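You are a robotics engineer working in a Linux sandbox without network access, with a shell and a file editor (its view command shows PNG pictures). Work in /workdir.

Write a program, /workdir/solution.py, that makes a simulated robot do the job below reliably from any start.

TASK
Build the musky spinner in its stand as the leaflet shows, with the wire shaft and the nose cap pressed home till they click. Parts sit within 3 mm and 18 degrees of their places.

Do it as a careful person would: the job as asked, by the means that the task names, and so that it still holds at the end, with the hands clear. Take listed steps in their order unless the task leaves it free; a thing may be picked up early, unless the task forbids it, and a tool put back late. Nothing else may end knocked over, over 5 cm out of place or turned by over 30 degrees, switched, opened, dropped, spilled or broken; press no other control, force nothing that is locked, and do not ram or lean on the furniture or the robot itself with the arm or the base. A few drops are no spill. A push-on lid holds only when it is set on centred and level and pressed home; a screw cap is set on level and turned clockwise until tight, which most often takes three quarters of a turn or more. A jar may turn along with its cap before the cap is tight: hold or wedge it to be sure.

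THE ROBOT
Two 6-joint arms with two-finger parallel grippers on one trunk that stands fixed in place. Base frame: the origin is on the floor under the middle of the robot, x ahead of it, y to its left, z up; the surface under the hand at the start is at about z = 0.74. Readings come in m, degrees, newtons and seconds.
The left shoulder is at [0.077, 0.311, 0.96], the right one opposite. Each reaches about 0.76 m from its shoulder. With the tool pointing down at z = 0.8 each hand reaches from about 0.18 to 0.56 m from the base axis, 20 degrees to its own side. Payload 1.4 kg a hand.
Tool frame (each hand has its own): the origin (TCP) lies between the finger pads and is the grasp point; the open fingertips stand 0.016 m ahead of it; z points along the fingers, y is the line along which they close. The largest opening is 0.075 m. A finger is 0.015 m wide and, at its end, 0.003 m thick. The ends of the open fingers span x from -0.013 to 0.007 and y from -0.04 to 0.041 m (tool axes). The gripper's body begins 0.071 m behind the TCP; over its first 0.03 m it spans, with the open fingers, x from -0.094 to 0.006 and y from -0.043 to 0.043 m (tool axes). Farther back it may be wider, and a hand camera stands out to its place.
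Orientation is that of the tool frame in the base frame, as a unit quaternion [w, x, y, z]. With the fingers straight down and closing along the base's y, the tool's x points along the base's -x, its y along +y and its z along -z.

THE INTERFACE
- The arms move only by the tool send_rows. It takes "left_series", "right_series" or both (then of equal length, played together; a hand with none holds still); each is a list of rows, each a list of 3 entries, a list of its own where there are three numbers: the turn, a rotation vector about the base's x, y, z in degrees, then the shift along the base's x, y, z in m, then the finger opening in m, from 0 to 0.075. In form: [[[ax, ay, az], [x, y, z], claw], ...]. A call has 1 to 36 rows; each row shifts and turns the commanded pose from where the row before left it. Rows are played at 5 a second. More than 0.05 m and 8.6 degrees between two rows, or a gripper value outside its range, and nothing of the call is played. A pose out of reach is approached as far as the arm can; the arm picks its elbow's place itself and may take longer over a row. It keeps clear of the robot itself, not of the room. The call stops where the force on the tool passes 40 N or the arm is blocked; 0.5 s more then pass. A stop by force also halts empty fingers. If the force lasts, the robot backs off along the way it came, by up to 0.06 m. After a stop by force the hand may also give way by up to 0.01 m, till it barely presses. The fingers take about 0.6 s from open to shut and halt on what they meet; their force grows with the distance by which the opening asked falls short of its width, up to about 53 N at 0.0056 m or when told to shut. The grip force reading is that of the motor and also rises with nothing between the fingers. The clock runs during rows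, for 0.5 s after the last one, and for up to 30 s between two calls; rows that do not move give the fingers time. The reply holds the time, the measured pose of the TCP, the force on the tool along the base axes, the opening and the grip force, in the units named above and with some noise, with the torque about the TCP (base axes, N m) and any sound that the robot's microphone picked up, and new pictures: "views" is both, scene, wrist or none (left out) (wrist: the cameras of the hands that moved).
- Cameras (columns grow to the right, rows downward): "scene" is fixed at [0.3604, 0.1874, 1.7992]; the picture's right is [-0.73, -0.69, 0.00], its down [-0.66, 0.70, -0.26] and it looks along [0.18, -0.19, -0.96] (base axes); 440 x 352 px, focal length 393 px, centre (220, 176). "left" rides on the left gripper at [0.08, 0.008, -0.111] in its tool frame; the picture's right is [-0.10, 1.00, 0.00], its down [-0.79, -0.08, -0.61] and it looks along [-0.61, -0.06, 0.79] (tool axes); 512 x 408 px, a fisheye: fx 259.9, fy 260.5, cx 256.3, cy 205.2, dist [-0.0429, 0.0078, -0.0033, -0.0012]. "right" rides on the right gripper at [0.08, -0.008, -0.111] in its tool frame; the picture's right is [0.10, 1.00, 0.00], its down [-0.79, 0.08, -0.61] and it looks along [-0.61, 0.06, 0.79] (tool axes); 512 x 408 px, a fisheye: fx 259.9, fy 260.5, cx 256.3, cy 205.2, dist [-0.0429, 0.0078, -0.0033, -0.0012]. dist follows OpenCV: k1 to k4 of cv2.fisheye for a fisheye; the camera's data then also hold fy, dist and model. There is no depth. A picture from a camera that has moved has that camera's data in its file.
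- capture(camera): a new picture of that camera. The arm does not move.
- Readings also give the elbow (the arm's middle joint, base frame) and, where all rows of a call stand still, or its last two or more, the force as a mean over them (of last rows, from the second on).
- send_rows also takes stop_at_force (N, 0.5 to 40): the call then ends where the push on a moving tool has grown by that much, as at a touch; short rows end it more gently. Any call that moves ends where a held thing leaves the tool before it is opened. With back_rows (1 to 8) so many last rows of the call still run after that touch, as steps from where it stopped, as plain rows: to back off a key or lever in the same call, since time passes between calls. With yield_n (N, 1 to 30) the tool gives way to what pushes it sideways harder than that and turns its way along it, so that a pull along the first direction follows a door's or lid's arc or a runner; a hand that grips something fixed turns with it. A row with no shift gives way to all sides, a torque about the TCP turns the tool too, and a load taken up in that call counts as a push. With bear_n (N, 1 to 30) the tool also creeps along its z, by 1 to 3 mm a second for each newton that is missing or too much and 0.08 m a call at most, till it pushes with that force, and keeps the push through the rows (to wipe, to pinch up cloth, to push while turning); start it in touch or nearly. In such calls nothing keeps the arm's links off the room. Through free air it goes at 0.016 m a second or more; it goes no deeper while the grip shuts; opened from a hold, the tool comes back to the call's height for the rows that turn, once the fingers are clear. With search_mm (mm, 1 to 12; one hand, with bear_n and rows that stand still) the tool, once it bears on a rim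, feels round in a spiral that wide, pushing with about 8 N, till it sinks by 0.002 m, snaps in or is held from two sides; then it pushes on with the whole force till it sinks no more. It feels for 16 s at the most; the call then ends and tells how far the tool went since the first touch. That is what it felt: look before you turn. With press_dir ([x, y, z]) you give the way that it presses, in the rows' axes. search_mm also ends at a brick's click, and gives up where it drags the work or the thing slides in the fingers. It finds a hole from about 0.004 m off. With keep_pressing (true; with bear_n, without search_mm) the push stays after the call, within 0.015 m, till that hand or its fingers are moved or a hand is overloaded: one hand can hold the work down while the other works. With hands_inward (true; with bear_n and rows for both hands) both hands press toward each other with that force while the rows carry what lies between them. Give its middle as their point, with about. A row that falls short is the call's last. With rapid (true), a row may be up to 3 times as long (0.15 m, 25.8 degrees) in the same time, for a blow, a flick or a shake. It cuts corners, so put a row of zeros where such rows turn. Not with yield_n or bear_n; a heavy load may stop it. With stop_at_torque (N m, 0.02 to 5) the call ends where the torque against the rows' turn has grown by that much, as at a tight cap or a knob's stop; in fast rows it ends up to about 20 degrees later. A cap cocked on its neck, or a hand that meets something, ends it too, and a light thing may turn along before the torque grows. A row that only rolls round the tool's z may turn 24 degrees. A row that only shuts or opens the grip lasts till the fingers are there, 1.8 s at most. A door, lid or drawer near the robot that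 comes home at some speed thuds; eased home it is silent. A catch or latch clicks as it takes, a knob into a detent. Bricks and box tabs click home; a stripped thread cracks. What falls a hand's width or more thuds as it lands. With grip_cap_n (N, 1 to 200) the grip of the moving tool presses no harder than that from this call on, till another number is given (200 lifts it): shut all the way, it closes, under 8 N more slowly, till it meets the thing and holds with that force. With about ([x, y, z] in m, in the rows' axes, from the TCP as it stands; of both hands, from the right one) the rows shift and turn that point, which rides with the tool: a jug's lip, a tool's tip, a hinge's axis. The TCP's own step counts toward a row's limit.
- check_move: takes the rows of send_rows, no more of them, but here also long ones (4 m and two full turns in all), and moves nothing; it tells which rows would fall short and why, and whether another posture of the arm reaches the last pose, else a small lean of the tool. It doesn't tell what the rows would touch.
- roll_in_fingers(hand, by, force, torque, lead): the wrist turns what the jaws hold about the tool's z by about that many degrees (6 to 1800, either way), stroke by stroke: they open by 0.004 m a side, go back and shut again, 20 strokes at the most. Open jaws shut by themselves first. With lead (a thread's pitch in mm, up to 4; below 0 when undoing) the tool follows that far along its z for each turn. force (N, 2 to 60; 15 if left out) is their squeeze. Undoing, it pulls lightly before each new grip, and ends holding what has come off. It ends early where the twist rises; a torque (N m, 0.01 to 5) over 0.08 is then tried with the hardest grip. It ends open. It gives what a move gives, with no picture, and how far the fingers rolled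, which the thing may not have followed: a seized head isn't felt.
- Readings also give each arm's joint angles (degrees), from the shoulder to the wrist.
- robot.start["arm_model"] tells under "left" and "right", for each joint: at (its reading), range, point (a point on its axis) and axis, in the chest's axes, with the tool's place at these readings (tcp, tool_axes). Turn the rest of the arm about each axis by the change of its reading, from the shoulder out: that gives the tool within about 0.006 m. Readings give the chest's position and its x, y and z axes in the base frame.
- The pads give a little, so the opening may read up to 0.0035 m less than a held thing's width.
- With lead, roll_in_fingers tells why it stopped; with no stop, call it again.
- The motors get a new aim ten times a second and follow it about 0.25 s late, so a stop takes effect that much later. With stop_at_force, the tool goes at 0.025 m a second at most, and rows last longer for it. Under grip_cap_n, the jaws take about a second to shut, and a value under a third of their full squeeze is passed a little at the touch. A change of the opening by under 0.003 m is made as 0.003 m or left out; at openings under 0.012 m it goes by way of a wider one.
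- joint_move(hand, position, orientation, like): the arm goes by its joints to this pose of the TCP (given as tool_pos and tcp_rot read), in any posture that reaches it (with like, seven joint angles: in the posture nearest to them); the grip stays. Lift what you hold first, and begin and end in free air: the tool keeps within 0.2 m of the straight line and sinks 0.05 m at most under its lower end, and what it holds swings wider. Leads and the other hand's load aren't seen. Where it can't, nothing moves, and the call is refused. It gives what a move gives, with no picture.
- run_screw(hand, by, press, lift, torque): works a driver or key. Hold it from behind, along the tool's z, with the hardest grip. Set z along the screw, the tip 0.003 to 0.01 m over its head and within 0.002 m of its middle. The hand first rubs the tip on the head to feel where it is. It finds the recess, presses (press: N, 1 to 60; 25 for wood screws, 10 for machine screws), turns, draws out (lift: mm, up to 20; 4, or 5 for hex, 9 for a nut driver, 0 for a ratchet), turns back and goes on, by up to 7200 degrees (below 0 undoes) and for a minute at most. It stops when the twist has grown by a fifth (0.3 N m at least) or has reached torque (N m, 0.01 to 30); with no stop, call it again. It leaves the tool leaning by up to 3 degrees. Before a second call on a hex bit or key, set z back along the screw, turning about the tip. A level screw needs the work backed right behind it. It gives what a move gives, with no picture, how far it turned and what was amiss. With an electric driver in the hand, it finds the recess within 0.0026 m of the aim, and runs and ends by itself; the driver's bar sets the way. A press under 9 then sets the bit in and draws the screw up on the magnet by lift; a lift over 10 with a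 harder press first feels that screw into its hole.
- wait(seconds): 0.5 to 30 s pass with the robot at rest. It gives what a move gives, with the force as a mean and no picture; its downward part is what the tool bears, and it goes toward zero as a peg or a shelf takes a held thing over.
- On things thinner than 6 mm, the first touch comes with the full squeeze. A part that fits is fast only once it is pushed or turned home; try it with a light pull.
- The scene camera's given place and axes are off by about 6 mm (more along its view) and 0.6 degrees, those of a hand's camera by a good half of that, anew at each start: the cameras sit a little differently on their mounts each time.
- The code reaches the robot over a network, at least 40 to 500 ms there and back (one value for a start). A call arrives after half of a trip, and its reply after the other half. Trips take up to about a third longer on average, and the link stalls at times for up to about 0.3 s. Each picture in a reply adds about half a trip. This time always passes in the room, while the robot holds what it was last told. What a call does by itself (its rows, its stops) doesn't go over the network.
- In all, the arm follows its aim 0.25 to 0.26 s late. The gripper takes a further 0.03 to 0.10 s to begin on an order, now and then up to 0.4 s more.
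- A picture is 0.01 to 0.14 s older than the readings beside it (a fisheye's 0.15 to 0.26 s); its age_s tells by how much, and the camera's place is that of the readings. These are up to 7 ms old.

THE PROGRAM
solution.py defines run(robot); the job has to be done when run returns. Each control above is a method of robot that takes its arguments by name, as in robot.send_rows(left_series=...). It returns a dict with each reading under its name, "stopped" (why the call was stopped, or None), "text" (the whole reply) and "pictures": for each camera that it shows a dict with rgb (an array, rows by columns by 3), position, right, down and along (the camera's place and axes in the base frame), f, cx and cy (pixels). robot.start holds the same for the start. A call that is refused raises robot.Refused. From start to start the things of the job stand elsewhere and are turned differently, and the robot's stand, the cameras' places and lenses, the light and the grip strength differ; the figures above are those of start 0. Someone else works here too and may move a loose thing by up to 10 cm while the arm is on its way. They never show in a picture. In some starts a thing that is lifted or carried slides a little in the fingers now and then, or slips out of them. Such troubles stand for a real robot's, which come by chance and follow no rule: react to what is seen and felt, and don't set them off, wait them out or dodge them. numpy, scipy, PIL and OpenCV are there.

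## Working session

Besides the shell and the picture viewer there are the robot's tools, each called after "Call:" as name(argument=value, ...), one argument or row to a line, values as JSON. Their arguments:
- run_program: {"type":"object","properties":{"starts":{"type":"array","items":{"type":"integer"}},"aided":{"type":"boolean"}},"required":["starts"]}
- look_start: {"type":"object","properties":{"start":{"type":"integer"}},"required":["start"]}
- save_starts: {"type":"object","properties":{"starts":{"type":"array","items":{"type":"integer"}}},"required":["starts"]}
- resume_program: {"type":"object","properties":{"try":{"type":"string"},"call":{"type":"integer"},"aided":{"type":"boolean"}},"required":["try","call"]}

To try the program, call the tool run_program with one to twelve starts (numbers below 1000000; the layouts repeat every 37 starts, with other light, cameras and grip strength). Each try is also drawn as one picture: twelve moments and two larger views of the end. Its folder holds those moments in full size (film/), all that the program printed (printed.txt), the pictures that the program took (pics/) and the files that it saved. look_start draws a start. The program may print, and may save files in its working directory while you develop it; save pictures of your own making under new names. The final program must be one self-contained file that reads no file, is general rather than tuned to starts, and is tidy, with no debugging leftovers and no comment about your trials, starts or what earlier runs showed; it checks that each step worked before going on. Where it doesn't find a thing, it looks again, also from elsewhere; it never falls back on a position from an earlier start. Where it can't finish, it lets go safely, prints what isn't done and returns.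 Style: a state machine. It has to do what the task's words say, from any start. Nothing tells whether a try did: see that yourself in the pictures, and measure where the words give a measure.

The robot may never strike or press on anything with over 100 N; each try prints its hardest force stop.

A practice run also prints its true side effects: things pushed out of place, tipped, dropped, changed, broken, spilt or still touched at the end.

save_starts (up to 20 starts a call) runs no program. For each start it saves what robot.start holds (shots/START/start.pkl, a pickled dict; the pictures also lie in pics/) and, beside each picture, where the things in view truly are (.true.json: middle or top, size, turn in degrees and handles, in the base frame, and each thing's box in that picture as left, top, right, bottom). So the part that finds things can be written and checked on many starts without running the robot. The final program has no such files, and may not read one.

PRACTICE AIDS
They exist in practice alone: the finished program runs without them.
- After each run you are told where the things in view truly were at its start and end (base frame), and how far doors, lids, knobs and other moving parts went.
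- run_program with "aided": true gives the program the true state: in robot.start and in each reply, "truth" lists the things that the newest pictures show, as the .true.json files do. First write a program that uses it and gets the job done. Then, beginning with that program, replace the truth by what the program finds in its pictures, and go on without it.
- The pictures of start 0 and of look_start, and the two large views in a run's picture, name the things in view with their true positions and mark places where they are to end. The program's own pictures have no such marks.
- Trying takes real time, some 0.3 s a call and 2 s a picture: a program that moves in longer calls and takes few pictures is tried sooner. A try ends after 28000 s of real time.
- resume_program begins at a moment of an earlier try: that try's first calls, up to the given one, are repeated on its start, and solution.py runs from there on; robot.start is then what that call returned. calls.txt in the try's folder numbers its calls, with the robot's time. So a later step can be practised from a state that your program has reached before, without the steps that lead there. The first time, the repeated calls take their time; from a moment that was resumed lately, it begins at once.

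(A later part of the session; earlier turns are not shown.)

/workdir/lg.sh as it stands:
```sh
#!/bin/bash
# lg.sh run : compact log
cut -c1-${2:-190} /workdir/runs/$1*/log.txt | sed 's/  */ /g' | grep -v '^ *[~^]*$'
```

Call:
run_program(
  starts=[4,8,10,13,15],
)

```text
start 4: the program ran to its end; ended at 1202 s after 458 calls; force stops 0; side effects: none; picture: runs/028_start4/film.png
truly, at the start (base frame, m): wire stand middle [0.493, 0.098, 0.78], turned 162.0 degrees; silicone skirt middle [0.487, 0.343, 0.773], turned -162.0 degrees; bullet weight middle [0.44, 0.22, 0.774], turned -89.0 degrees; glass bead middle [0.437, -0.04, 0.769], turned -89.0 degrees; brass body middle [0.459, 0.29, 0.776], turned -89.0 degrees; glass bead middle [0.439, -0.11, 0.769], turned -89.0 degrees; large twin spoon middle [0.522, -0.177, 0.775], turned 172.0 degrees; glass bead middle [0.507, -0.039, 0.769], turned -89.0 degrees; glass bead middle [0.509, -0.109, 0.769], turned -89.0 degrees; small twin spoon middle [0.614, 0.287, 0.761], turned -17.0 degrees; wire shaft middle [0.621, 0.219, 0.865], turned -89.0 degrees; nose cap middle [0.52, 0.232, 0.776], turned -89.0 degrees; spinner kit board middle [0.534, 0.092, 0.77], turned -89.0 degrees; teal t-shirt middle [0.526, 0.514, 0.779], its own corners (two of the hem, then the upper outer ends) [[0.521, 0.433, 0.746], [0.503, 0.509, 0.745], [0.624, 0.53, 0.745], [0.453, 0.453, 0.747]], the middle of its top edge [0.579, 0.605, 0.746], 17% lying open; folded teal t-shirt middle [0.532, -0.352, 0.792], turned -90.0 degrees; shallow basket middle [0.536, 0.505, 0.78], turned 0.0 degrees
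truly, at the end (base frame, m): wire stand middle [0.42, 0.04, 0.78], turned 161.0 degrees; silicone skirt middle [0.421, 0.04, 0.847], turned 147.0 degrees; bullet weight middle [0.421, 0.04, 0.882], turned -115.0 degrees; glass bead middle [0.421, 0.04, 0.899], turned -105.0 degrees; brass body middle [0.421, 0.04, 0.918], turned -150.0 degrees; glass bead middle [0.42, 0.041, 0.937], turned -49.0 degrees; large twin spoon middle [0.42, 0.041, 0.932], turned 91.0 degrees; glass bead middle [0.42, 0.04, 0.964], turned -77.0 degrees; glass bead middle [0.42, 0.04, 0.976], turned -60.0 degrees; small twin spoon middle [0.421, 0.041, 0.977], turned -88.0 degrees; wire shaft middle [0.42, 0.04, 0.903], turned -144.0 degrees; nose cap middle [0.42, 0.04, 1.015], turned -80.0 degrees; folded teal t-shirt middle [0.532, -0.352, 0.792], turned -90.0 degrees; folded teal t-shirt middle [0.536, -0.357, 0.771], turned -89.0 degrees; teal t-shirt middle [0.526, 0.514, 0.779], its own corners (two of the hem, then the upper outer ends) [[0.521, 0.433, 0.746], [0.503, 0.509, 0.745], [0.624, 0.53, 0.745], [0.453, 0.453, 0.747]], the middle of its top edge [0.579, 0.606, 0.746], 17% lying open; folded teal t-shirt middle [0.539, -0.353, 0.75], turned -91.0 degrees
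choose: the large twin spoon is not where it was
Built, but not seen in place at the end: wire shaft

start 8: the program ran to its end; ended at 1642 s after 673 calls; force stops 0; side effects: none; picture: runs/028_start8/film.png
truly, at the start (base frame, m): wire stand middle [0.579, 0.147, 0.78], turned -7.0 degrees; silicone skirt middle [0.563, 0.366, 0.773], turned -101.0 degrees; bullet weight middle [0.422, 0.254, 0.774], turned -90.0 degrees; glass bead middle [0.41, -0.006, 0.769], turned -90.0 degrees; brass body middle [0.443, 0.323, 0.776], turned -90.0 degrees; glass bead middle [0.41, -0.076, 0.769], turned -90.0 degrees; large twin spoon middle [0.563, -0.106, 0.775], turned -100.0 degrees; glass bead middle [0.48, -0.007, 0.769], turned -90.0 degrees; glass bead middle [0.48, -0.077, 0.769], turned -90.0 degrees; small twin spoon middle [0.476, 0.125, 0.76], turned -21.0 degrees; wire shaft middle [0.602, 0.247, 0.865], turned -90.0 degrees; nose cap middle [0.502, 0.263, 0.776], turned -90.0 degrees; teal t-shirt middle [0.476, 0.564, 0.779], its own corners (two of the hem, then the upper outer ends) [[0.471, 0.483, 0.746], [0.453, 0.559, 0.745], [0.574, 0.58, 0.745], [0.403, 0.503, 0.747]], the middle of its top edge [0.529, 0.655, 0.746], 17% lying open; folded teal t-shirt middle [0.482, -0.302, 0.792], turned -90.0 degrees; shallow basket middle [0.486, 0.555, 0.78], turned 0.0 degrees; folded teal t-shirt middle [0.486, -0.307, 0.771], turned -89.0 degrees
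truly, at the end (base frame, m): wire stand middle [0.397, 0.078, 0.78], turned -10.0 degrees; silicone skirt middle [0.397, 0.078, 0.847], turned -136.0 degrees; bullet weight middle [0.397, 0.078, 0.882], turned -158.0 degrees; glass bead middle [0.397, 0.078, 0.899], turned -94.0 degrees; brass body middle [0.397, 0.078, 0.918], turned -96.0 degrees; glass bead middle [0.397, 0.078, 0.937], turned -40.0 degrees; large twin spoon middle [0.397, 0.078, 0.932], turned 90.0 degrees; glass bead middle [0.397, 0.078, 0.964], turned -64.0 degrees; glass bead middle [0.397, 0.078, 0.976], turned -61.0 degrees; small twin spoon middle [0.397, 0.078, 0.977], turned -89.0 degrees; wire shaft middle [0.397, 0.078, 0.903], turned -86.0 degrees; nose cap middle [0.397, 0.078, 1.015], turned -81.0 degrees; folded teal t-shirt middle [0.482, -0.302, 0.792], turned -90.0 degrees; folded teal t-shirt middle [0.486, -0.307, 0.771], turned -89.0 degrees; folded teal t-shirt middle [0.489, -0.303, 0.75], turned -91.0 degrees; teal t-shirt middle [0.476, 0.564, 0.779], its own corners (two of the hem, then the upper outer ends) [[0.471, 0.483, 0.746], [0.453, 0.559, 0.745], [0.574, 0.58, 0.745], [0.403, 0.503, 0.747]], the middle of its top edge [0.529, 0.655, 0.746], 17% lying open
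thread: the stand does not show where it should
lower: stopped in row 23 (right hand): the arm was blocked; the commanded pose is now the measured one
lower: stopped in row 20 (right hand): the arm was blocked; the commanded pose is now the measured one
lower: the right arm cannot reach
choose: the large twin spoon is not where it was
set_down: stopped in row 4 (right hand): the held thing left the tool; the commanded pose is now the measured one
choose: the large twin spoon is not where it was
Built, but not seen in place at the end: wire shaft

start 10: the program ran to its end; ended at 690 s after 214 calls; force stops 1, the hardest at 54 N; side effects: none; picture: runs/028_start10/film.png
truly, at the start (base frame, m): wire stand middle [0.426, 0.109, 0.78], turned -116.0 degrees; silicone skirt middle [0.316, 0.216, 0.773], turned -164.0 degrees; bullet weight middle [0.361, 0.221, 0.774], turned -89.0 degrees; glass bead middle [0.354, -0.039, 0.769], turned -89.0 degrees; brass body middle [0.38, 0.291, 0.776], turned -89.0 degrees; glass bead middle [0.355, -0.109, 0.769], turned -89.0 degrees; large twin spoon middle [0.485, -0.13, 0.775], turned -75.0 degrees; glass bead middle [0.424, -0.039, 0.769], turned -69.0 degrees; glass bead middle [0.425, -0.109, 0.769], turned -89.0 degrees; small twin spoon middle [0.432, -0.021, 0.76], turned 96.0 degrees; wire shaft middle [0.541, 0.218, 0.865], turned -89.0 degrees; nose cap middle [0.441, 0.232, 0.776], turned -89.0 degrees; spinner kit board middle [0.452, 0.092, 0.77], turned -89.0 degrees; folded teal t-shirt middle [0.432, -0.352, 0.792], turned -90.0 degrees; folded teal t-shirt middle [0.437, -0.357, 0.771], turned -89.0 degrees; folded teal t-shirt middle [0.439, -0.353, 0.75], turned -91.0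 degrees
truly, at the end (base frame, m): wire stand middle [0.395, 0.06, 0.78], turned -116.0 degrees; silicone skirt middle [0.314, 0.218, 0.773], turned -164.0 degrees; bullet weight middle [0.359, 0.223, 0.774], turned -89.0 degrees; glass bead middle [0.351, -0.037, 0.769], turned -89.0 degrees; brass body middle [0.378, 0.293, 0.776], turned -89.0 degrees; glass bead middle [0.352, -0.107, 0.769], turned -89.0 degrees; large twin spoon middle [0.508, -0.119, 0.763], turned -74.0 degrees; glass bead middle [0.421, -0.037, 0.769], turned -69.0 degrees; glass bead middle [0.422, -0.107, 0.769], turned -89.0 degrees; small twin spoon middle [0.43, -0.02, 0.76], turned 96.0 degrees; wire shaft middle [0.567, 0.357, 0.753], turned -70.0 degrees; nose cap middle [0.439, 0.233, 0.776], turned -89.0 degrees; folded teal t-shirt middle [0.432, -0.352, 0.792], turned -90.0 degrees; folded teal t-shirt middle [0.437, -0.357, 0.771], turned -89.0 degrees; folded teal t-shirt middle [0.439, -0.353, 0.75], turned -91.0 degrees; teal t-shirt middle [0.426, 0.514, 0.779], its own corners (two of the hem, then the upper outer ends) [[0.421, 0.433, 0.746], [0.403, 0.509, 0.745], [0.524, 0.531, 0.745], [0.353, 0.453, 0.747]], the middle of its top edge [0.479, 0.606, 0.746], 17% lying open
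press: stopped in row 7 (left hand): the arm was blocked; the commanded pose is now the measured one
press: stopped in row 7 (left hand): the force on the tool passed its limit at 54 N (the readings are from after the stop); the commanded pose is now the measured one
press: the left arm falls short
recover: stopped in row 19 (left hand): the arm was blocked (hand on something outside); the commanded pose is now the measured one
arrange: the stand is not where it was
choose: the wire shaft is not where it was
find: no clear way for the right hand
choose: the wire shaft is not where it was
Not done; still to be built in: wire shaft, skirt, bullet weight, first red bead, brass body, green bead, large twin spoon, white bead, second red bead, small twin spoon, nose cap

start 13: the program ran to its end; ended at 1417 s after 478 calls; force stops 0; side effects: none; picture: runs/028_start13/film.png
truly, at the start (base frame, m): wire stand middle [0.438, 0.102, 0.78], turned -2.0 degrees; silicone skirt middle [0.367, 0.344, 0.773], turned -76.0 degrees; bullet weight middle [0.397, 0.259, 0.774], turned -89.0 degrees; glass bead middle [0.392, -0.001, 0.769], turned -89.0 degrees; brass body middle [0.416, 0.33, 0.776], turned -89.0 degrees; glass bead middle [0.394, -0.071, 0.769], turned -89.0 degrees; large twin spoon middle [0.612, -0.083, 0.775], turned 105.0 degrees; glass bead middle [0.462, 0.0, 0.769], turned -89.0 degrees; glass bead middle [0.464, -0.07, 0.769], turned -89.0 degrees; small twin spoon middle [0.568, 0.154, 0.76], turned -85.0 degrees; wire shaft middle [0.577, 0.258, 0.865], turned -89.0 degrees; nose cap middle [0.477, 0.271, 0.776], turned -89.0 degrees; teal t-shirt middle [0.476, 0.564, 0.779], its own corners (two of the hem, then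 the upper outer ends) [[0.471, 0.483, 0.746], [0.453, 0.559, 0.745], [0.574, 0.581, 0.745], [0.403, 0.503, 0.747]], the middle of its top edge [0.529, 0.656, 0.746], 17% lying open; shallow basket middle [0.486, 0.555, 0.78], turned 0.0 degrees; folded teal t-shirt middle [0.482, -0.302, 0.792], turned -90.0 degrees; spinner kit board middle [0.49, 0.131, 0.77], turned -89.0 degrees
truly, at the end (base frame, m): wire stand middle [0.409, 0.072, 0.78], turned -2.0 degrees; silicone skirt middle [0.408, 0.072, 0.847], turned -162.0 degrees; bullet weight middle [0.408, 0.072, 0.882], turned -107.0 degrees; glass bead middle [0.409, 0.072, 0.899], turned -61.0 degrees; brass body middle [0.408, 0.073, 0.918], turned -154.0 degrees; large twin spoon middle [0.409, 0.073, 0.932], turned 92.0 degrees; glass bead middle [0.409, 0.072, 0.964], turned -89.0 degrees; glass bead middle [0.409, 0.073, 0.976], turned -51.0 degrees; small twin spoon middle [0.568, 0.154, 0.76], turned -85.0 degrees; wire shaft middle [0.409, 0.072, 0.903], turned -94.0 degrees; nose cap middle [0.477, 0.271, 0.776], turned -89.0 degrees; folded teal t-shirt middle [0.482, -0.302, 0.792], turned -90.0 degrees; folded teal t-shirt middle [0.487, -0.307, 0.771], turned -89.0 degrees; folded teal t-shirt middle [0.489, -0.303, 0.75], turned -91.0 degrees; teal t-shirt middle [0.476, 0.564, 0.779], its own corners (two of the hem, then the upper outer ends) [[0.471, 0.483, 0.746], [0.453, 0.559, 0.745], [0.574, 0.581, 0.745], [0.403, 0.503, 0.747]], the middle of its top edge [0.529, 0.656, 0.746], 17% lying open; shallow basket middle [0.486, 0.555, 0.78], turned 0.0 degrees
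choose: the large twin spoon is not where it was
choose: the small twin spoon is not where it was
choose: the small twin spoon is not where it was
choose: the small twin spoon is not where it was
choose: the small twin spoon is not where it was
choose: the small twin spoon is not where it was
choose: the small twin spoon is not where it was
choose: the small twin spoon is not where it was
choose: the small twin spoon is not where it was
Not done; still to be built in: small twin spoon, nose cap

start 15: the program ran to its end; ended at 1598 s after 258 calls; force stops 0; side effects: none; picture: runs/028_start15/film.png
truly, at the start (base frame, m): wire stand middle [0.547, 0.132, 0.78], turned 135.0 degrees; silicone skirt middle [0.463, 0.385, 0.773], turned -71.0 degrees; bullet weight middle [0.392, 0.275, 0.774], turned -91.0 degrees; glass bead middle [0.377, 0.015, 0.769], turned -91.0 degrees; brass body middle [0.414, 0.345, 0.776], turned -91.0 degrees; glass bead middle [0.376, -0.055, 0.769], turned -91.0 degrees; large twin spoon middle [0.549, -0.115, 0.775], turned -154.0 degrees; glass bead middle [0.447, 0.014, 0.769], turned -91.0 degrees; glass bead middle [0.446, -0.056, 0.769], turned -91.0 degrees; small twin spoon middle [0.539, 0.028, 0.76], turned -46.0 degrees; wire shaft middle [0.572, 0.267, 0.865], turned -91.0 degrees; nose cap middle [0.473, 0.284, 0.776], turned -91.0 degrees; spinner kit board middle [0.48, 0.143, 0.77], turned -91.0 degrees; folded teal t-shirt middle [0.482, -0.302, 0.792], turned -90.0 degrees; folded teal t-shirt middle [0.487, -0.307, 0.771], turned -89.0 degrees; folded teal t-shirt middle [0.489, -0.303, 0.75], turned -91.0 degrees
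truly, at the end (base frame, m): wire stand middle [0.547, 0.132, 0.78], turned 135.0 degrees; silicone skirt middle [0.463, 0.385, 0.773], turned -71.0 degrees; bullet weight middle [0.392, 0.275, 0.774], turned -91.0 degrees; glass bead middle [0.377, 0.015, 0.769], turned -91.0 degrees; brass body middle [0.414, 0.345, 0.776], turned -91.0 degrees; glass bead middle [0.376, -0.055, 0.769], turned -91.0 degrees; large twin spoon middle [0.549, -0.115, 0.775], turned -154.0 degrees; glass bead middle [0.447, 0.014, 0.769], turned -91.0 degrees; glass bead middle [0.446, -0.056, 0.769], turned -91.0 degrees; small twin spoon middle [0.539, 0.028, 0.76], turned -46.0 degrees; wire shaft middle [0.572, 0.267, 0.865], turned -91.0 degrees; nose cap middle [0.473, 0.284, 0.776], turned -91.0 degrees; folded teal t-shirt middle [0.482, -0.302, 0.792], turned -90.0 degrees; folded teal t-shirt middle [0.487, -0.307, 0.771], turned -89.0 degrees; folded teal t-shirt middle [0.489, -0.303, 0.75], turned -91.0 degrees; teal t-shirt middle [0.476, 0.564, 0.779], its own corners (two of the hem, then the upper outer ends) [[0.471, 0.483, 0.746], [0.453, 0.559, 0.745], [0.574, 0.581, 0.745], [0.403, 0.503, 0.747]], the middle of its top edge [0.529, 0.656, 0.746], 17% lying open
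find: no clear way for the left hand
find: no clear way for the left hand
find: no clear way for the left hand
find: no clear way for the left hand
find: no clear way for the left hand
find: no clear way for the left hand
find: no clear way for the left hand
find: no clear way for the left hand
Not done; still to be built in: wire shaft, skirt, bullet weight, first red bead, brass body, green bead, large twin spoon, white bead, second red bead, small twin spoon, nose cap
```

```bash
cd /workdir && ./lg.sh 028_start4 170 | grep -v ' obs foot' | awk '/choose green/{f=1} f' | grep -v "align\|lower\|release\|thread\|offer" | head -90
```

```text
[270] t=702 cpu=94 choose green bead 
 [272] search large twin spoon 0.24 2 [ -46.39 -273.61 25.52] tilt 128
 [272] measure large twin spoon 0.34(158)/0.14(137) [ -34.73 -280.18 15.12] tilt 128 [ 0.38 -0.03 0.61 -0.74 -2.07 0.28]
 [272] TROUBLE the large twin spoon is not where it was
[272] t=716 cpu=99 recover large twin spoon 
[272] t=716 cpu=99 find large twin spoon 
 [275] search large twin spoon 0.79 2 [ -10.72 -224.78 16.9 ] tilt 113
[275] t=736 cpu=102 arrange large twin spoon 
[275] t=736 cpu=102 choose large twin spoon 
 [278] measure large twin spoon 0.78(137)/0.88(135) [ -7.83 -209.32 9.52] tilt 109 [-0.13 0.16 -0.75 3.49 -1.64 0.74]
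[278] t=754 cpu=107 fetch large twin spoon right SHIFT lean 125 cost 3.7 q [ 19. 36. 101. 18. 79. -37.]
 [279] register 119 [0.22 0.22 0.08] part 0.70(117) [0.24 0.06 0.09]
 [286] held 0.46(94) [-2.43 -0.03 -1.66 0.14 0.73 0.14] opening 2.1
[286] t=779 cpu=108 set_down large twin spoon 
[292] t=803 cpu=109 arrange large twin spoon 
[292] t=803 cpu=109 choose large twin spoon 
 [296] measure large twin spoon 0.90(144)/0.86(140) [-127.01 87.92 10.21] tilt 111 [-0.66 -1.69 -1.16 -0.25 -0.19 1.03]
[296] t=826 cpu=111 fetch large twin spoon left lean 90 cost 2.3 q [ 1. 43. 96. 49. 71. 66.]
 [298] register 64 [0.58 0.28 0.07] part 0.88(151) [-0.22 -0.49 0.03]
 [307] held 0.85(167) [-0.66 0.12 -0.41 -0.33 -0.51 0.6 ] opening 10.7
 [318] STIR 0.0018000000000000002 [-118.92 -50.33 268.66]
 [321] is_on offset [ 1.01 255.14] tug 3.8
[326] t=908 cpu=120 check large twin spoon 
 [328] check 0.91(136)/0.86(79) [-0.59 0.45 -0.58 0.13 1.17 -0.48] yaw 90
[328] t=908 cpu=120 choose large twin spoon 
[328] t=908 cpu=121 fetch white bead right lean 50 cost 0.6 q [ 30. 35. 118. -24. 90. 1.]
 [329] register 274 [0.93 0.21 0.39] part 0.60(25) [0.06 0.11 0.03]
 [336] held 0.78(18) [ 0.06 0.05 0.04 0.04 0.28 -0.04] opening 12.0
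 [353] is_on offset [ 1.19 257.8 ] tug 3.6
[357] t=977 cpu=124 check white bead 
 [359] check 0.93(16)/0.94(18) [-0.39 0.24 -0.3 0.06 0.07 -0. ] yaw 10
[359] t=977 cpu=125 choose white bead 
[359] t=977 cpu=126 fetch second red bead right lean 50 cost 0.5 q [ 28. 32. 125. -25. 103. 13.]
 [360] register 172 [0.71 0.37 0.46] part 0.64(25) [-0.14 0.43 -0.02]
 [368] held 0.53(19) [-0.11 -0.02 -0.07 -0.01 -0.07 0.01] opening 12.2
 [383] is_on offset [ 0.17 257.54] tug 3.6
[387] t=1036 cpu=129 check second red bead 
 [389] check 1.00(19)/0.74(23) [ 0.01 -0.46 -0.13 0.1 0.03 -0. ] yaw 30
[389] t=1036 cpu=130 choose second red bead 
 [391] measure small twin spoon 0.68(118)/0.79(117) [ 87.44 198.13 12.68] tilt 87 [ 0.27 -0.23 -0.14 -2.04 -1.87 -0.53]
[391] t=1048 cpu=131 fetch small twin spoon left lean 90 cost 4.6 q [-6. 67. 41. 58. 88. 71.]
 [392] register 97 [ 0.17 0.01 -0.24] part 0.60(122) [-0.23 0.05 0.08]
 [402] held 0.78(129) [-0.2 -0.01 -0.12 -0.9 -0.51 -0.51] opening 10.4
 [417] is_on offset [ 0.87 254.36] tug 3.6
[420] t=1118 cpu=139 check small twin spoon 
 [422] check 0.87(107)/0.87(74) [ 0.79 0.27 -0.56 -0. 0.68 0.97] yaw 90
[422] t=1118 cpu=140 choose small twin spoon 
[422] t=1118 cpu=141 fetch nose cap left lean 50 cost 0.8 q [ -2. 28. 128. -20. 60. -25.]
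 [423] register 193 [-0.5 -0.92 0.77] part 1.00(31) [ 0.09 -0.18 0.03]
 [431] held 0.88(17) [-0.17 -0.05 -0.11 -0.07 0.01 0.08] opening 12.7
 [447] is_on offset [ 0.49 255.5 ] tug 3.6
[448] t=1175 cpu=149 press nose cap 
 [449] press [-114.2 -49.91 264.73] F [-1.2 0. 2.4] lag [-0.16 0.92 0.18 -0.28 -0.18 -0.37] op 12.7
 [450] TEXT heard: snap
 [450] press [-114.75 -49.72 263.79] F [-1.4 1.4 2. ] lag [-0.21 0.88 0.14 -0.4 -0.09 -0.26] op 12.7
[452] t=1185 cpu=149 check nose cap 
 [454] check 0.68(28)/0.37(28) [-1. -0.05 1.42 0.02 -0.09 -0. ] yaw 10
[454] t=1185 cpu=150 choose nose cap 
[454] t=1185 cpu=150 inspect nose cap 
 inspect wire shaft 0.17(2)/0.17(3) None
 inspect skirt 0.90(51)/1.00(51) [ 0.69 0. 0.55 -0.03 -0.08 0. ]
 inspect bullet weight 0.96(25)/0.96(25) [ 0.43 -0.17 0.97 -0.08 0.08 -0. ]
 inspect first red bead 1.00(14)/1.00(13) [ 0.73 -0.05 1.48 -0.03 0.03 -0. ]
 inspect brass body 0.88(17)/0.96(24) [ 0.88 -0.07 0.12 -0.04 0.09 -0. ]
 inspect green bead 0.58(7)/0.75(10) [ 0.46 -0.09 1.18 -0.02 -0. 0. ]
 inspect large twin spoon 0.93(90)/0.93(99) [ 0.12 0.19 0.38 0.18 -0.05 0.4 ]
 inspect white bead 0.83(11)/1.00(12) [-0.07 -0.12 0.58 -0.01 -0.06 0. ]
 inspect second red bead 0.42(7)/0.58(9) [ 0.52 -0.27 1.16 0. 0.01 -0. ]
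 inspect small twin spoon 0.95(74)/0.76(81) [ 0.8 0.32 -0. -0.12 -0.11 0.25]
 inspect nose cap 0.62(21)/0.62(21) [ 0.42 -0.05 0.4 -0.01 -0.01 0. ]
[457] t=1198 cpu=151 finish nose cap 
[458] t=1202 cpu=151 report nose cap 
```

View /workdir/runs/028_start4/film.png

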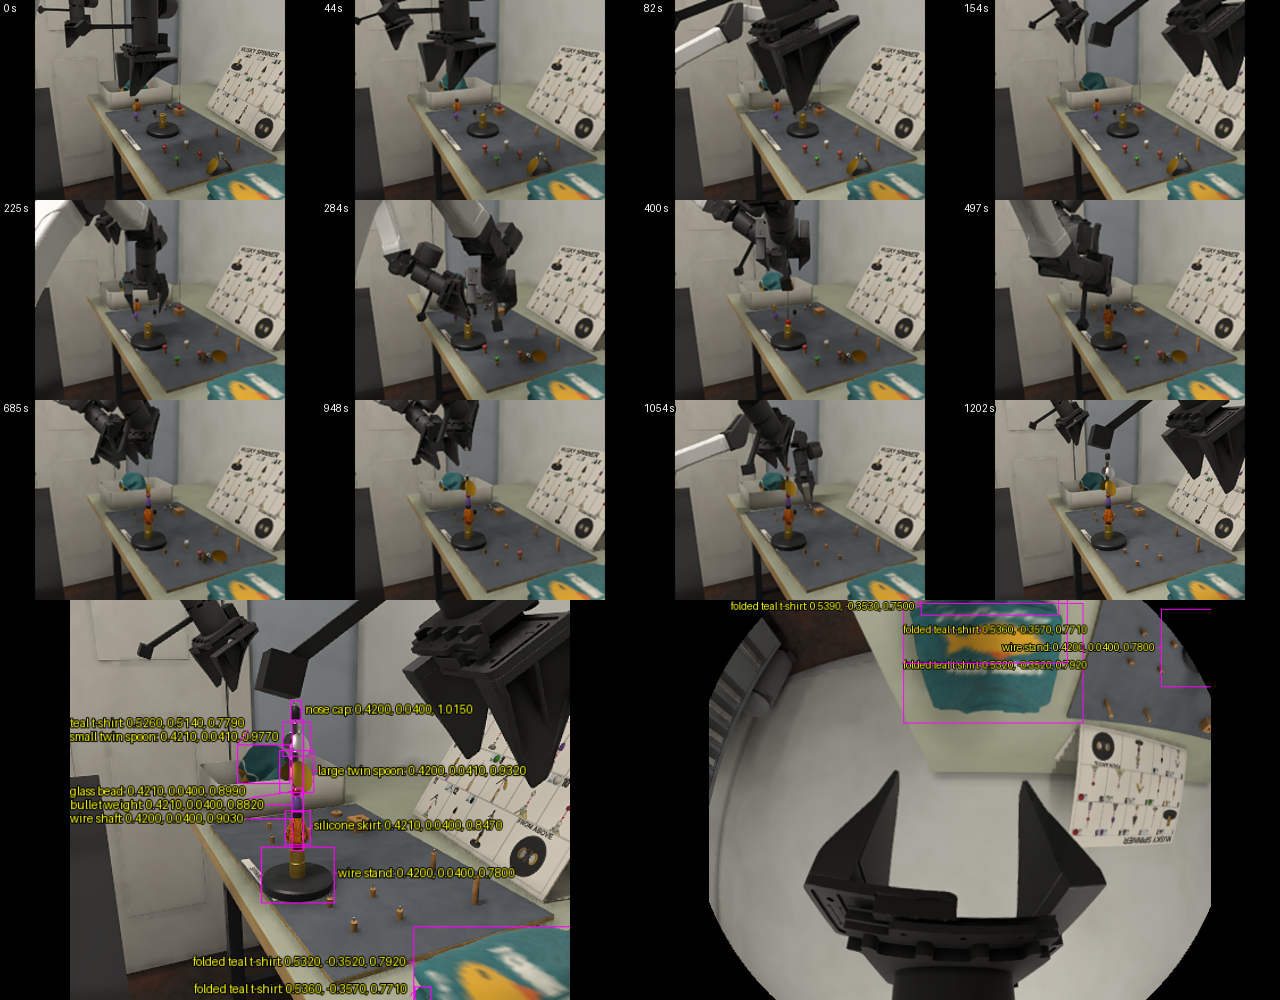

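```bash
cd /workdir && ./lg.sh 028_start10 200 | sed -n '1,200p' | awk '/fetch wire shaft/{f=1} f' | head -70
```

```text
[63] t=247 cpu=55 fetch wire shaft left lean 58 cost 1.1 q [ -2. 32. 127. -30. 57. -25.]
 [64] register 198 [ 0.06 -0.25 0.36] part 0.96(71) [-0.27 -0.19 -0.03]
 [73] held 0.84(88) [ 0.39 0.01 0.25 -0.04 -0.42 0.05] opening 14.4
[73] t=270 cpu=56 offer wire shaft 
[75] t=277 cpu=57 align wire shaft 
 [77] obs foot [-3.14 2.36 95.14] tilt 0.5 part 0.75(89)/0.65(22) [-0.35 0.27 -0.07] col 0.84(137)/0.80(147) [0.06 0.12 0.14] w 242 107deg
 [79] obs foot [ 0.27 -0.08 93.05] tilt 0.4 part 0.74(89)/0.62(23) [-0.23 0.22 -0.01] col 0.82(139)/0.77(145) [ 0.29 -0.17 -0.18] 
 [81] obs foot [ 0.99 -0.7 87.32] tilt 0.5 part 0.74(89)/0.82(23) [ 0.07 -0.02 0.01] col 0.81(145)/0.82(145) [-0.09 -0.37 0.37] 
 [83] obs foot [ 0.33 -1.09 85.5 ] tilt 0.5 part 0.75(91)/0.67(22) [-0.13 0.07 0.04] col 0.84(146)/0.73(142) [0.22 0.02 0.26] 
 [85] obs foot [-2.05 0.39 83.36] tilt 0.4 part 0.78(90)/0.49(22) [ 0.12 -0.09 -0. ] col 0.77(143)/0.76(142) [-0.3 0.23 -0.25] 
 [87] obs foot [-0.39 -0.22 84.17] tilt 0.2 part 0.79(91)/0.59(22) [ 0.14 -0.12 -0.02] col 0.83(142)/0.75(142) [ 0.31 -0.16 0.03] 
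[87] t=294 cpu=66 thread wire shaft 
 [91] obs foot [ 1.91 -0.52 73.08] tilt 0.3 part 0.79(84)/0.70(17) [ 0.01 -0. 0.02] col 0.76(155)/0.77(142) [ 0.08 -0.43 -0.08] 
 [91] is_on offset [ 2.06 73.08] tug 0.0
[91] t=301 cpu=68 lower wire shaft 
[92] t=304 cpu=68 press wire shaft 
 [93] press [-55.72 -32.56 80.91] F [-4.8 3. 6. ] lag [ 0.21 1.32 -0.16 0.19 0.46 -0.04] op 14.4
 [94] press [-55.34 -32.26 81.1 ] F [-4.5 3.2 8. ] lag [ 0.37 1.31 -0.21 0.36 0.57 -0.01] op 14.4
 [95] press [-54.69 -32.26 81.01] F [-5.4 3.6 5.6] lag [ 0.16 1.1 -0.38 1.06 0.44 -0.04] op 14.4
 [96] TEXT left SHORT: row 6 (row 6: the arm would meet the robot's body; short by 0.019 m and 4.0 degrees)
 [96] TEXT stopped in row 7 (left hand): the arm was blocked; the commanded pose is now the measured one
 [97] press [-57.63 -31.92 73.41] F [-0.7 1.3 -0.9] lag [0. 0. 0. 0. 0. 0.] op 14.4
 [97] TROUBLE stopped in row 7 (left hand): the arm was blocked; the commanded pose is now the measured one
[97] t=316 cpu=68 recover wire shaft 
 [102] measure stand 0.81(183)/0.61(178) [-59.21 -30.84 0.11] tilt 0 [ 0.31 -0.49 0.11 -0.33 0.17 0. ]
[102] t=334 cpu=69 offer wire shaft 
[104] t=348 cpu=70 align wire shaft 
 [106] obs foot [-0.89 -0.03 99.3 ] tilt 0.9 part 0.78(90)/0.39(23) [-0.11 0.09 0.13] col 0.83(135)/0.83(145) [-0.31 0.31 0.14] w 234 113deg
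 [108] obs foot [-2.8 -0.59 92.04] tilt 0.3 part 0.78(89)/0.60(22) [-0.03 0.03 -0.01] col 0.75(141)/0.82(145) [ 0.61 -0.08 0.22] 
 [110] obs foot [-0.89 -1.38 87.93] tilt 0.2 part 0.75(89)/0.35(21) [-0.03 0.02 0.02] col 0.71(144)/0.79(142) [-0.24 -0.07 0.06] 
 [112] obs foot [ 0.1 -1.55 85.51] tilt 0.4 part 0.78(89)/0.32(23) [0.01 0.02 0. ] col 0.75(147)/0.80(142) [ 0.21 0.21 -0.12] 
 [114] obs foot [-1.63 -0.1 83.08] tilt 0.2 part 0.77(88)/0.28(22) [ 0.03 -0.04 -0.04] col 0.70(145)/0.80(142) [0.12 0.15 0.04] 
 [116] obs foot [-0.27 0.78 83.56] tilt 0.1 part 0.76(89)/0.28(23) [ 0.11 -0.1 -0.02] col 0.76(145)/0.82(142) [-0.02 -0.42 0.07] 
[116] t=366 cpu=80 thread wire shaft 
 [120] obs foot [ 1.4 -0.25 73.61] tilt 0.3 part 0.83(82)/0.37(23) [ 0.04 -0.05 0.01] col 0.71(155)/0.79(142) [ 0.27 0.04 -0.38] 
 [120] is_on offset [ 1.53 73.61] tug 0.0
[120] t=372 cpu=82 lower wire shaft 
[121] t=376 cpu=82 press wire shaft 
 [122] press [-56.72 -32.3 80.06] F [-5.5 4. 7.9] lag [-0.26 1.97 0.03 -3.26 0.01 -0.21] op 14.4
 [123] press [-55.41 -33.69 79.83] F [-6.1 3.7 5.4] lag [-0.03 1.49 0.06 -2.35 0.2 -0.12] op 14.4
 [124] press [-54.22 -34.6 79.09] F [-2.6 2. 6.5] lag [-0.14 1.1 0.45 -2.43 0.2 -0.22] op 14.4
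 [125] TEXT left SHORT: row 6 (row 6: the arm would meet the robot's body; short by 0.009 m and 2.0 degrees)
 [125] TEXT stopped in row 7 (left hand): the force on the tool passed its limit at 54 N (the readings are from after the stop); the commanded pose is now the measured one
 [126] press [-57.66 -32.74 70.18] F [-2.5 4.1 5.8] lag [0. 0. 0. 0. 0. 0.] op 14.4
 [126] TROUBLE stopped in row 7 (left hand): the force on the tool passed its limit at 54 N (the readings are from after the stop); the commanded pose is now the measured one
[126] t=388 cpu=82 recover wire shaft 
 [131] measure stand 0.81(182)/0.59(178) [-58.99 -31.07 0.09] tilt 0 [ 0.21 -0.23 0.09 -0.37 0.32 0. ]
[131] t=406 cpu=83 offer wire shaft 
[133] t=417 cpu=83 align wire shaft 
 SLID [-2.37 -0.02 -1.3 -0.09 -0.82 0.13]
 [135] obs foot [ -2. -6.12 101. ] tilt 0.7 part 0.78(81)/0.54(19) [ 0.13 -0.13 -0.31] col 0.81(136)/0.79(148) [ 0.29 -0.02 0.45] w 229 106deg
 [137] obs foot [-1.59 -2.93 93.05] tilt 0.7 part 0.76(83)/0.31(17) [-0.04 0.06 -0.02] col 0.77(144)/0.82(148) [ 0.25 0.87 -0.06] 
 [139] obs foot [-0.7 -0.05 86.23] tilt 0.2 part 0.72(83)/0.26(17) [-0.08 0.09 0. ] col 0.78(149)/0.77(145) [-0.71 -0.18 -0.02] 
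[139] t=425 cpu=88 thread wire shaft 
 [143] obs foot [ 0.54 -0.32 71.83] tilt 0.2 part 0.79(75)/0.58(11) [-0. -0.01 0.01] col 0.70(163)/0.79(145) [ 0.41 -0.8 -0.14] 
 [143] is_on offset [ 0.68 71.83] tug 0.0
[143] t=431 cpu=89 lower wire shaft 
[144] t=434 cpu=89 press wire shaft 
 [145] press [-56.67 -32.7 76.46] F [-4.6 3.6 8.1] lag [ 0.17 0.94 -0.75 -2.06 0.7 -0.25] op 14.4
 [146] press [-55.93 -32.98 76.01] F [-6.4 5.1 9.3] lag [-0.02 0.76 -0.35 -2.55 0.64 -0.29] op 14.4
 [147] press [-53.69 -34.82 73.64] F [-1.3 -0.5 3.2] lag [ 0.11 -0.24 0.24 -2.15 0.69 -0.34] op 14.4
 [148] press [-54.15 -34.05 70.74] F [ 1.6 -0.6 -1.2] lag [-0.2 -0.75 -0.08 -1.37 0.29 -0.34] op 14.4
 [149] TEXT left SHORT: row 7 (row 7: the arm would meet the robot's body; short by 0.031 m and 6.0 degrees)
 [150] press [-62.18 -29.92 56.81] F [-7.2 5.6 31. ] lag [0. 0. 0. 0. 0. 0.] op 14.4
 [150] TROUBLE the left arm falls short
[150] t=449 cpu=89 recover wire shaft 
 [152] TEXT stopped in row 19 (left hand): the arm was blocked (hand on something outside); the commanded pose is now the measured one
 [153] TROUBLE stopped in row 19 (left hand): the arm was blocked (hand on something outside); the commanded pose is now the measured one
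[153] t=456 cpu=89 recover wire shaft 
[154] t=458 cpu=89 set_down wire shaft 
```

```bash
cd /workdir && ./lg.sh 028_start15 200 | head -30; ./lg.sh 028_start13 200 | awk '/choose second red/{f=1} f' | head -24
```

```text
[0] t=0 cpu=1 survey 
[31] t=121 cpu=17 find 
 [31] search stand 0.74 24 [67.62 -9.84 46.28] tilt 1
 [31] search skirt 0.87 24 [-22.43 240.58 16.13] tilt 1
 [31] search large twin spoon 0.62 24 [ 74.44 -256.67 18.95] tilt 1
 [34] search large twin spoon 0.65 26 [ 74.24 -257.11 18.81] tilt 1
 [34] search small twin spoon 0.54 26 [ 56.49 -118.37 11.74] tilt 107
 [37] search small twin spoon 0.50 28 [ 56.7 -118.3 11.95] tilt 105
 [51] search small twin spoon 0.51 40 [ 57.52 -119.52 11.35] tilt 103
 [55] search small twin spoon 0.51 42 [ 57.52 -119.52 11.35] tilt 103
 [56] TEXT left SHORT: row 10 (row 10: the arm would meet the robot's body; short by 0.018 m and 2.0 degrees)
 [59] TEXT left SHORT: row 1 (row 1: the arm would meet the robot's body; short by 0.01 m and 1.0 degrees)
 [61] TEXT left SHORT: row 1 (row 1: the arm would meet the robot's body; short by 0.01 m and 1.0 degrees)
 [62] TROUBLE no clear way for the left hand
[62] t=325 cpu=113 recover 
[62] t=325 cpu=113 find 
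 [62] search small twin spoon 0.51 42 [ 57.52 -119.52 11.35] tilt 103
 [65] search small twin spoon 0.51 44 [ 57.52 -119.52 11.35] tilt 103
 [79] search small twin spoon 0.51 56 [ 57.13 -119.33 11.38] tilt 104
 [83] search small twin spoon 0.51 58 [ 57.13 -119.33 11.38] tilt 104
 [84] TEXT left SHORT: row 10 (row 10: the arm would meet the robot's body; short by 0.017 m and 2.0 degrees)
 [87] TEXT left SHORT: row 1 (row 1: the arm would meet the robot's body; short by 0.009 m and 1.0 degrees)
 [89] TEXT left SHORT: row 1 (row 1: the arm would meet the robot's body; short by 0.009 m and 1.0 degrees)
 [90] TROUBLE no clear way for the left hand
[90] t=499 cpu=193 recover 
[90] t=499 cpu=193 find 
 [90] search small twin spoon 0.51 58 [ 57.13 -119.33 11.38] tilt 104
 [93] search small twin spoon 0.51 60 [ 57.13 -119.33 11.38] tilt 104
 [107] search small twin spoon 0.49 72 [ 57.2 -119.29 11.42] tilt 102
 [111] search small twin spoon 0.49 74 [ 57.2 -119.29 11.42] tilt 102
[414] t=978 cpu=112 choose second red bead 
 [416] search small twin spoon 0.45 2 [87. 22.66 10.72] tilt 102
 [416] measure small twin spoon 0.27(112)/0.62(114) [75.39 21.77 8.22] tilt 102 [ 0.94 0.39 -1.35 -2.26 1.71 -2.12]
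 [416] TROUBLE the small twin spoon is not where it was
[416] t=991 cpu=117 recover small twin spoon 
[416] t=991 cpu=117 find small twin spoon 
 [419] search small twin spoon 0.71 2 [85.63 21.97 11.22] tilt 102
[419] t=1013 cpu=120 arrange small twin spoon 
[419] t=1013 cpu=120 choose small twin spoon 
 [422] search small twin spoon 0.48 2 [85.18 21.86 11.56] tilt 102
 [422] measure small twin spoon 0.17(113)/0.78(117) [73.58 21.12 9.01] tilt 102 [-0.56 0.36 -0.56 -2.61 1.41 -2.94]
 [422] TROUBLE the small twin spoon is not where it was
[422] t=1030 cpu=127 recover small twin spoon 
[422] t=1030 cpu=127 find small twin spoon 
 [424] search small twin spoon 0.65 2 [85.97 20.55 12.7 ] tilt 101
 [427] search small twin spoon 0.59 4 [85.6 21.28 12.18] tilt 102
[427] t=1066 cpu=148 arrange small twin spoon 
[427] t=1066 cpu=148 choose small twin spoon 
 [431] search small twin spoon 0.49 2 [85.82 22.03 11.11] tilt 100
 [431] measure small twin spoon 0.76(116)/0.20(112) [74.12 21.47 9.02] tilt 100 [ 0. -0.61 -0.55 -3.45 3.62 -3.91]
 [431] TROUBLE the small twin spoon is not where it was
[431] t=1103 cpu=153 recover small twin spoon 
[431] t=1103 cpu=153 find small twin spoon 
 [435] search small twin spoon 0.67 2 [86.36 21.67 11.46] tilt 107
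```

```bash
cd /workdir && cat dev/pack.py; cd dev; python pack.py 028_start13 416 419 422 431; cp /tmp/p.png /tmp/p1.png; python pack.py 028_start15 34 37 51
```

```text
import sys,glob
from PIL import Image,ImageDraw
# pack.py run n1 n2 ... : packs overlay pictures into /tmp/p.png
run=sys.argv[1];fs=[f for n in sys.argv[2:] for f in sorted(glob.glob(f'/workdir/runs/{run}*/fits/{int(n):03d}_*'))]
ims=[Image.open(f) for f in fs];W=1500;x=y=h=0;pos=[]
for i in ims:
    if x+i.width>W: x=0;y+=h+3;h=0
    pos.append((x,y));x+=i.width+3;h=max(h,i.height)
out=Image.new('RGB',(max(p[0]+i.width for p,i in zip(pos,ims)),y+h))
for f,i,p in zip(fs,ims,pos): out.paste(i,p);ImageDraw.Draw(out).text((p[0]+3,p[1]+2),f.split('/')[-1][:-4],fill=(255,255,0))
out.save('/tmp/p.png')
```

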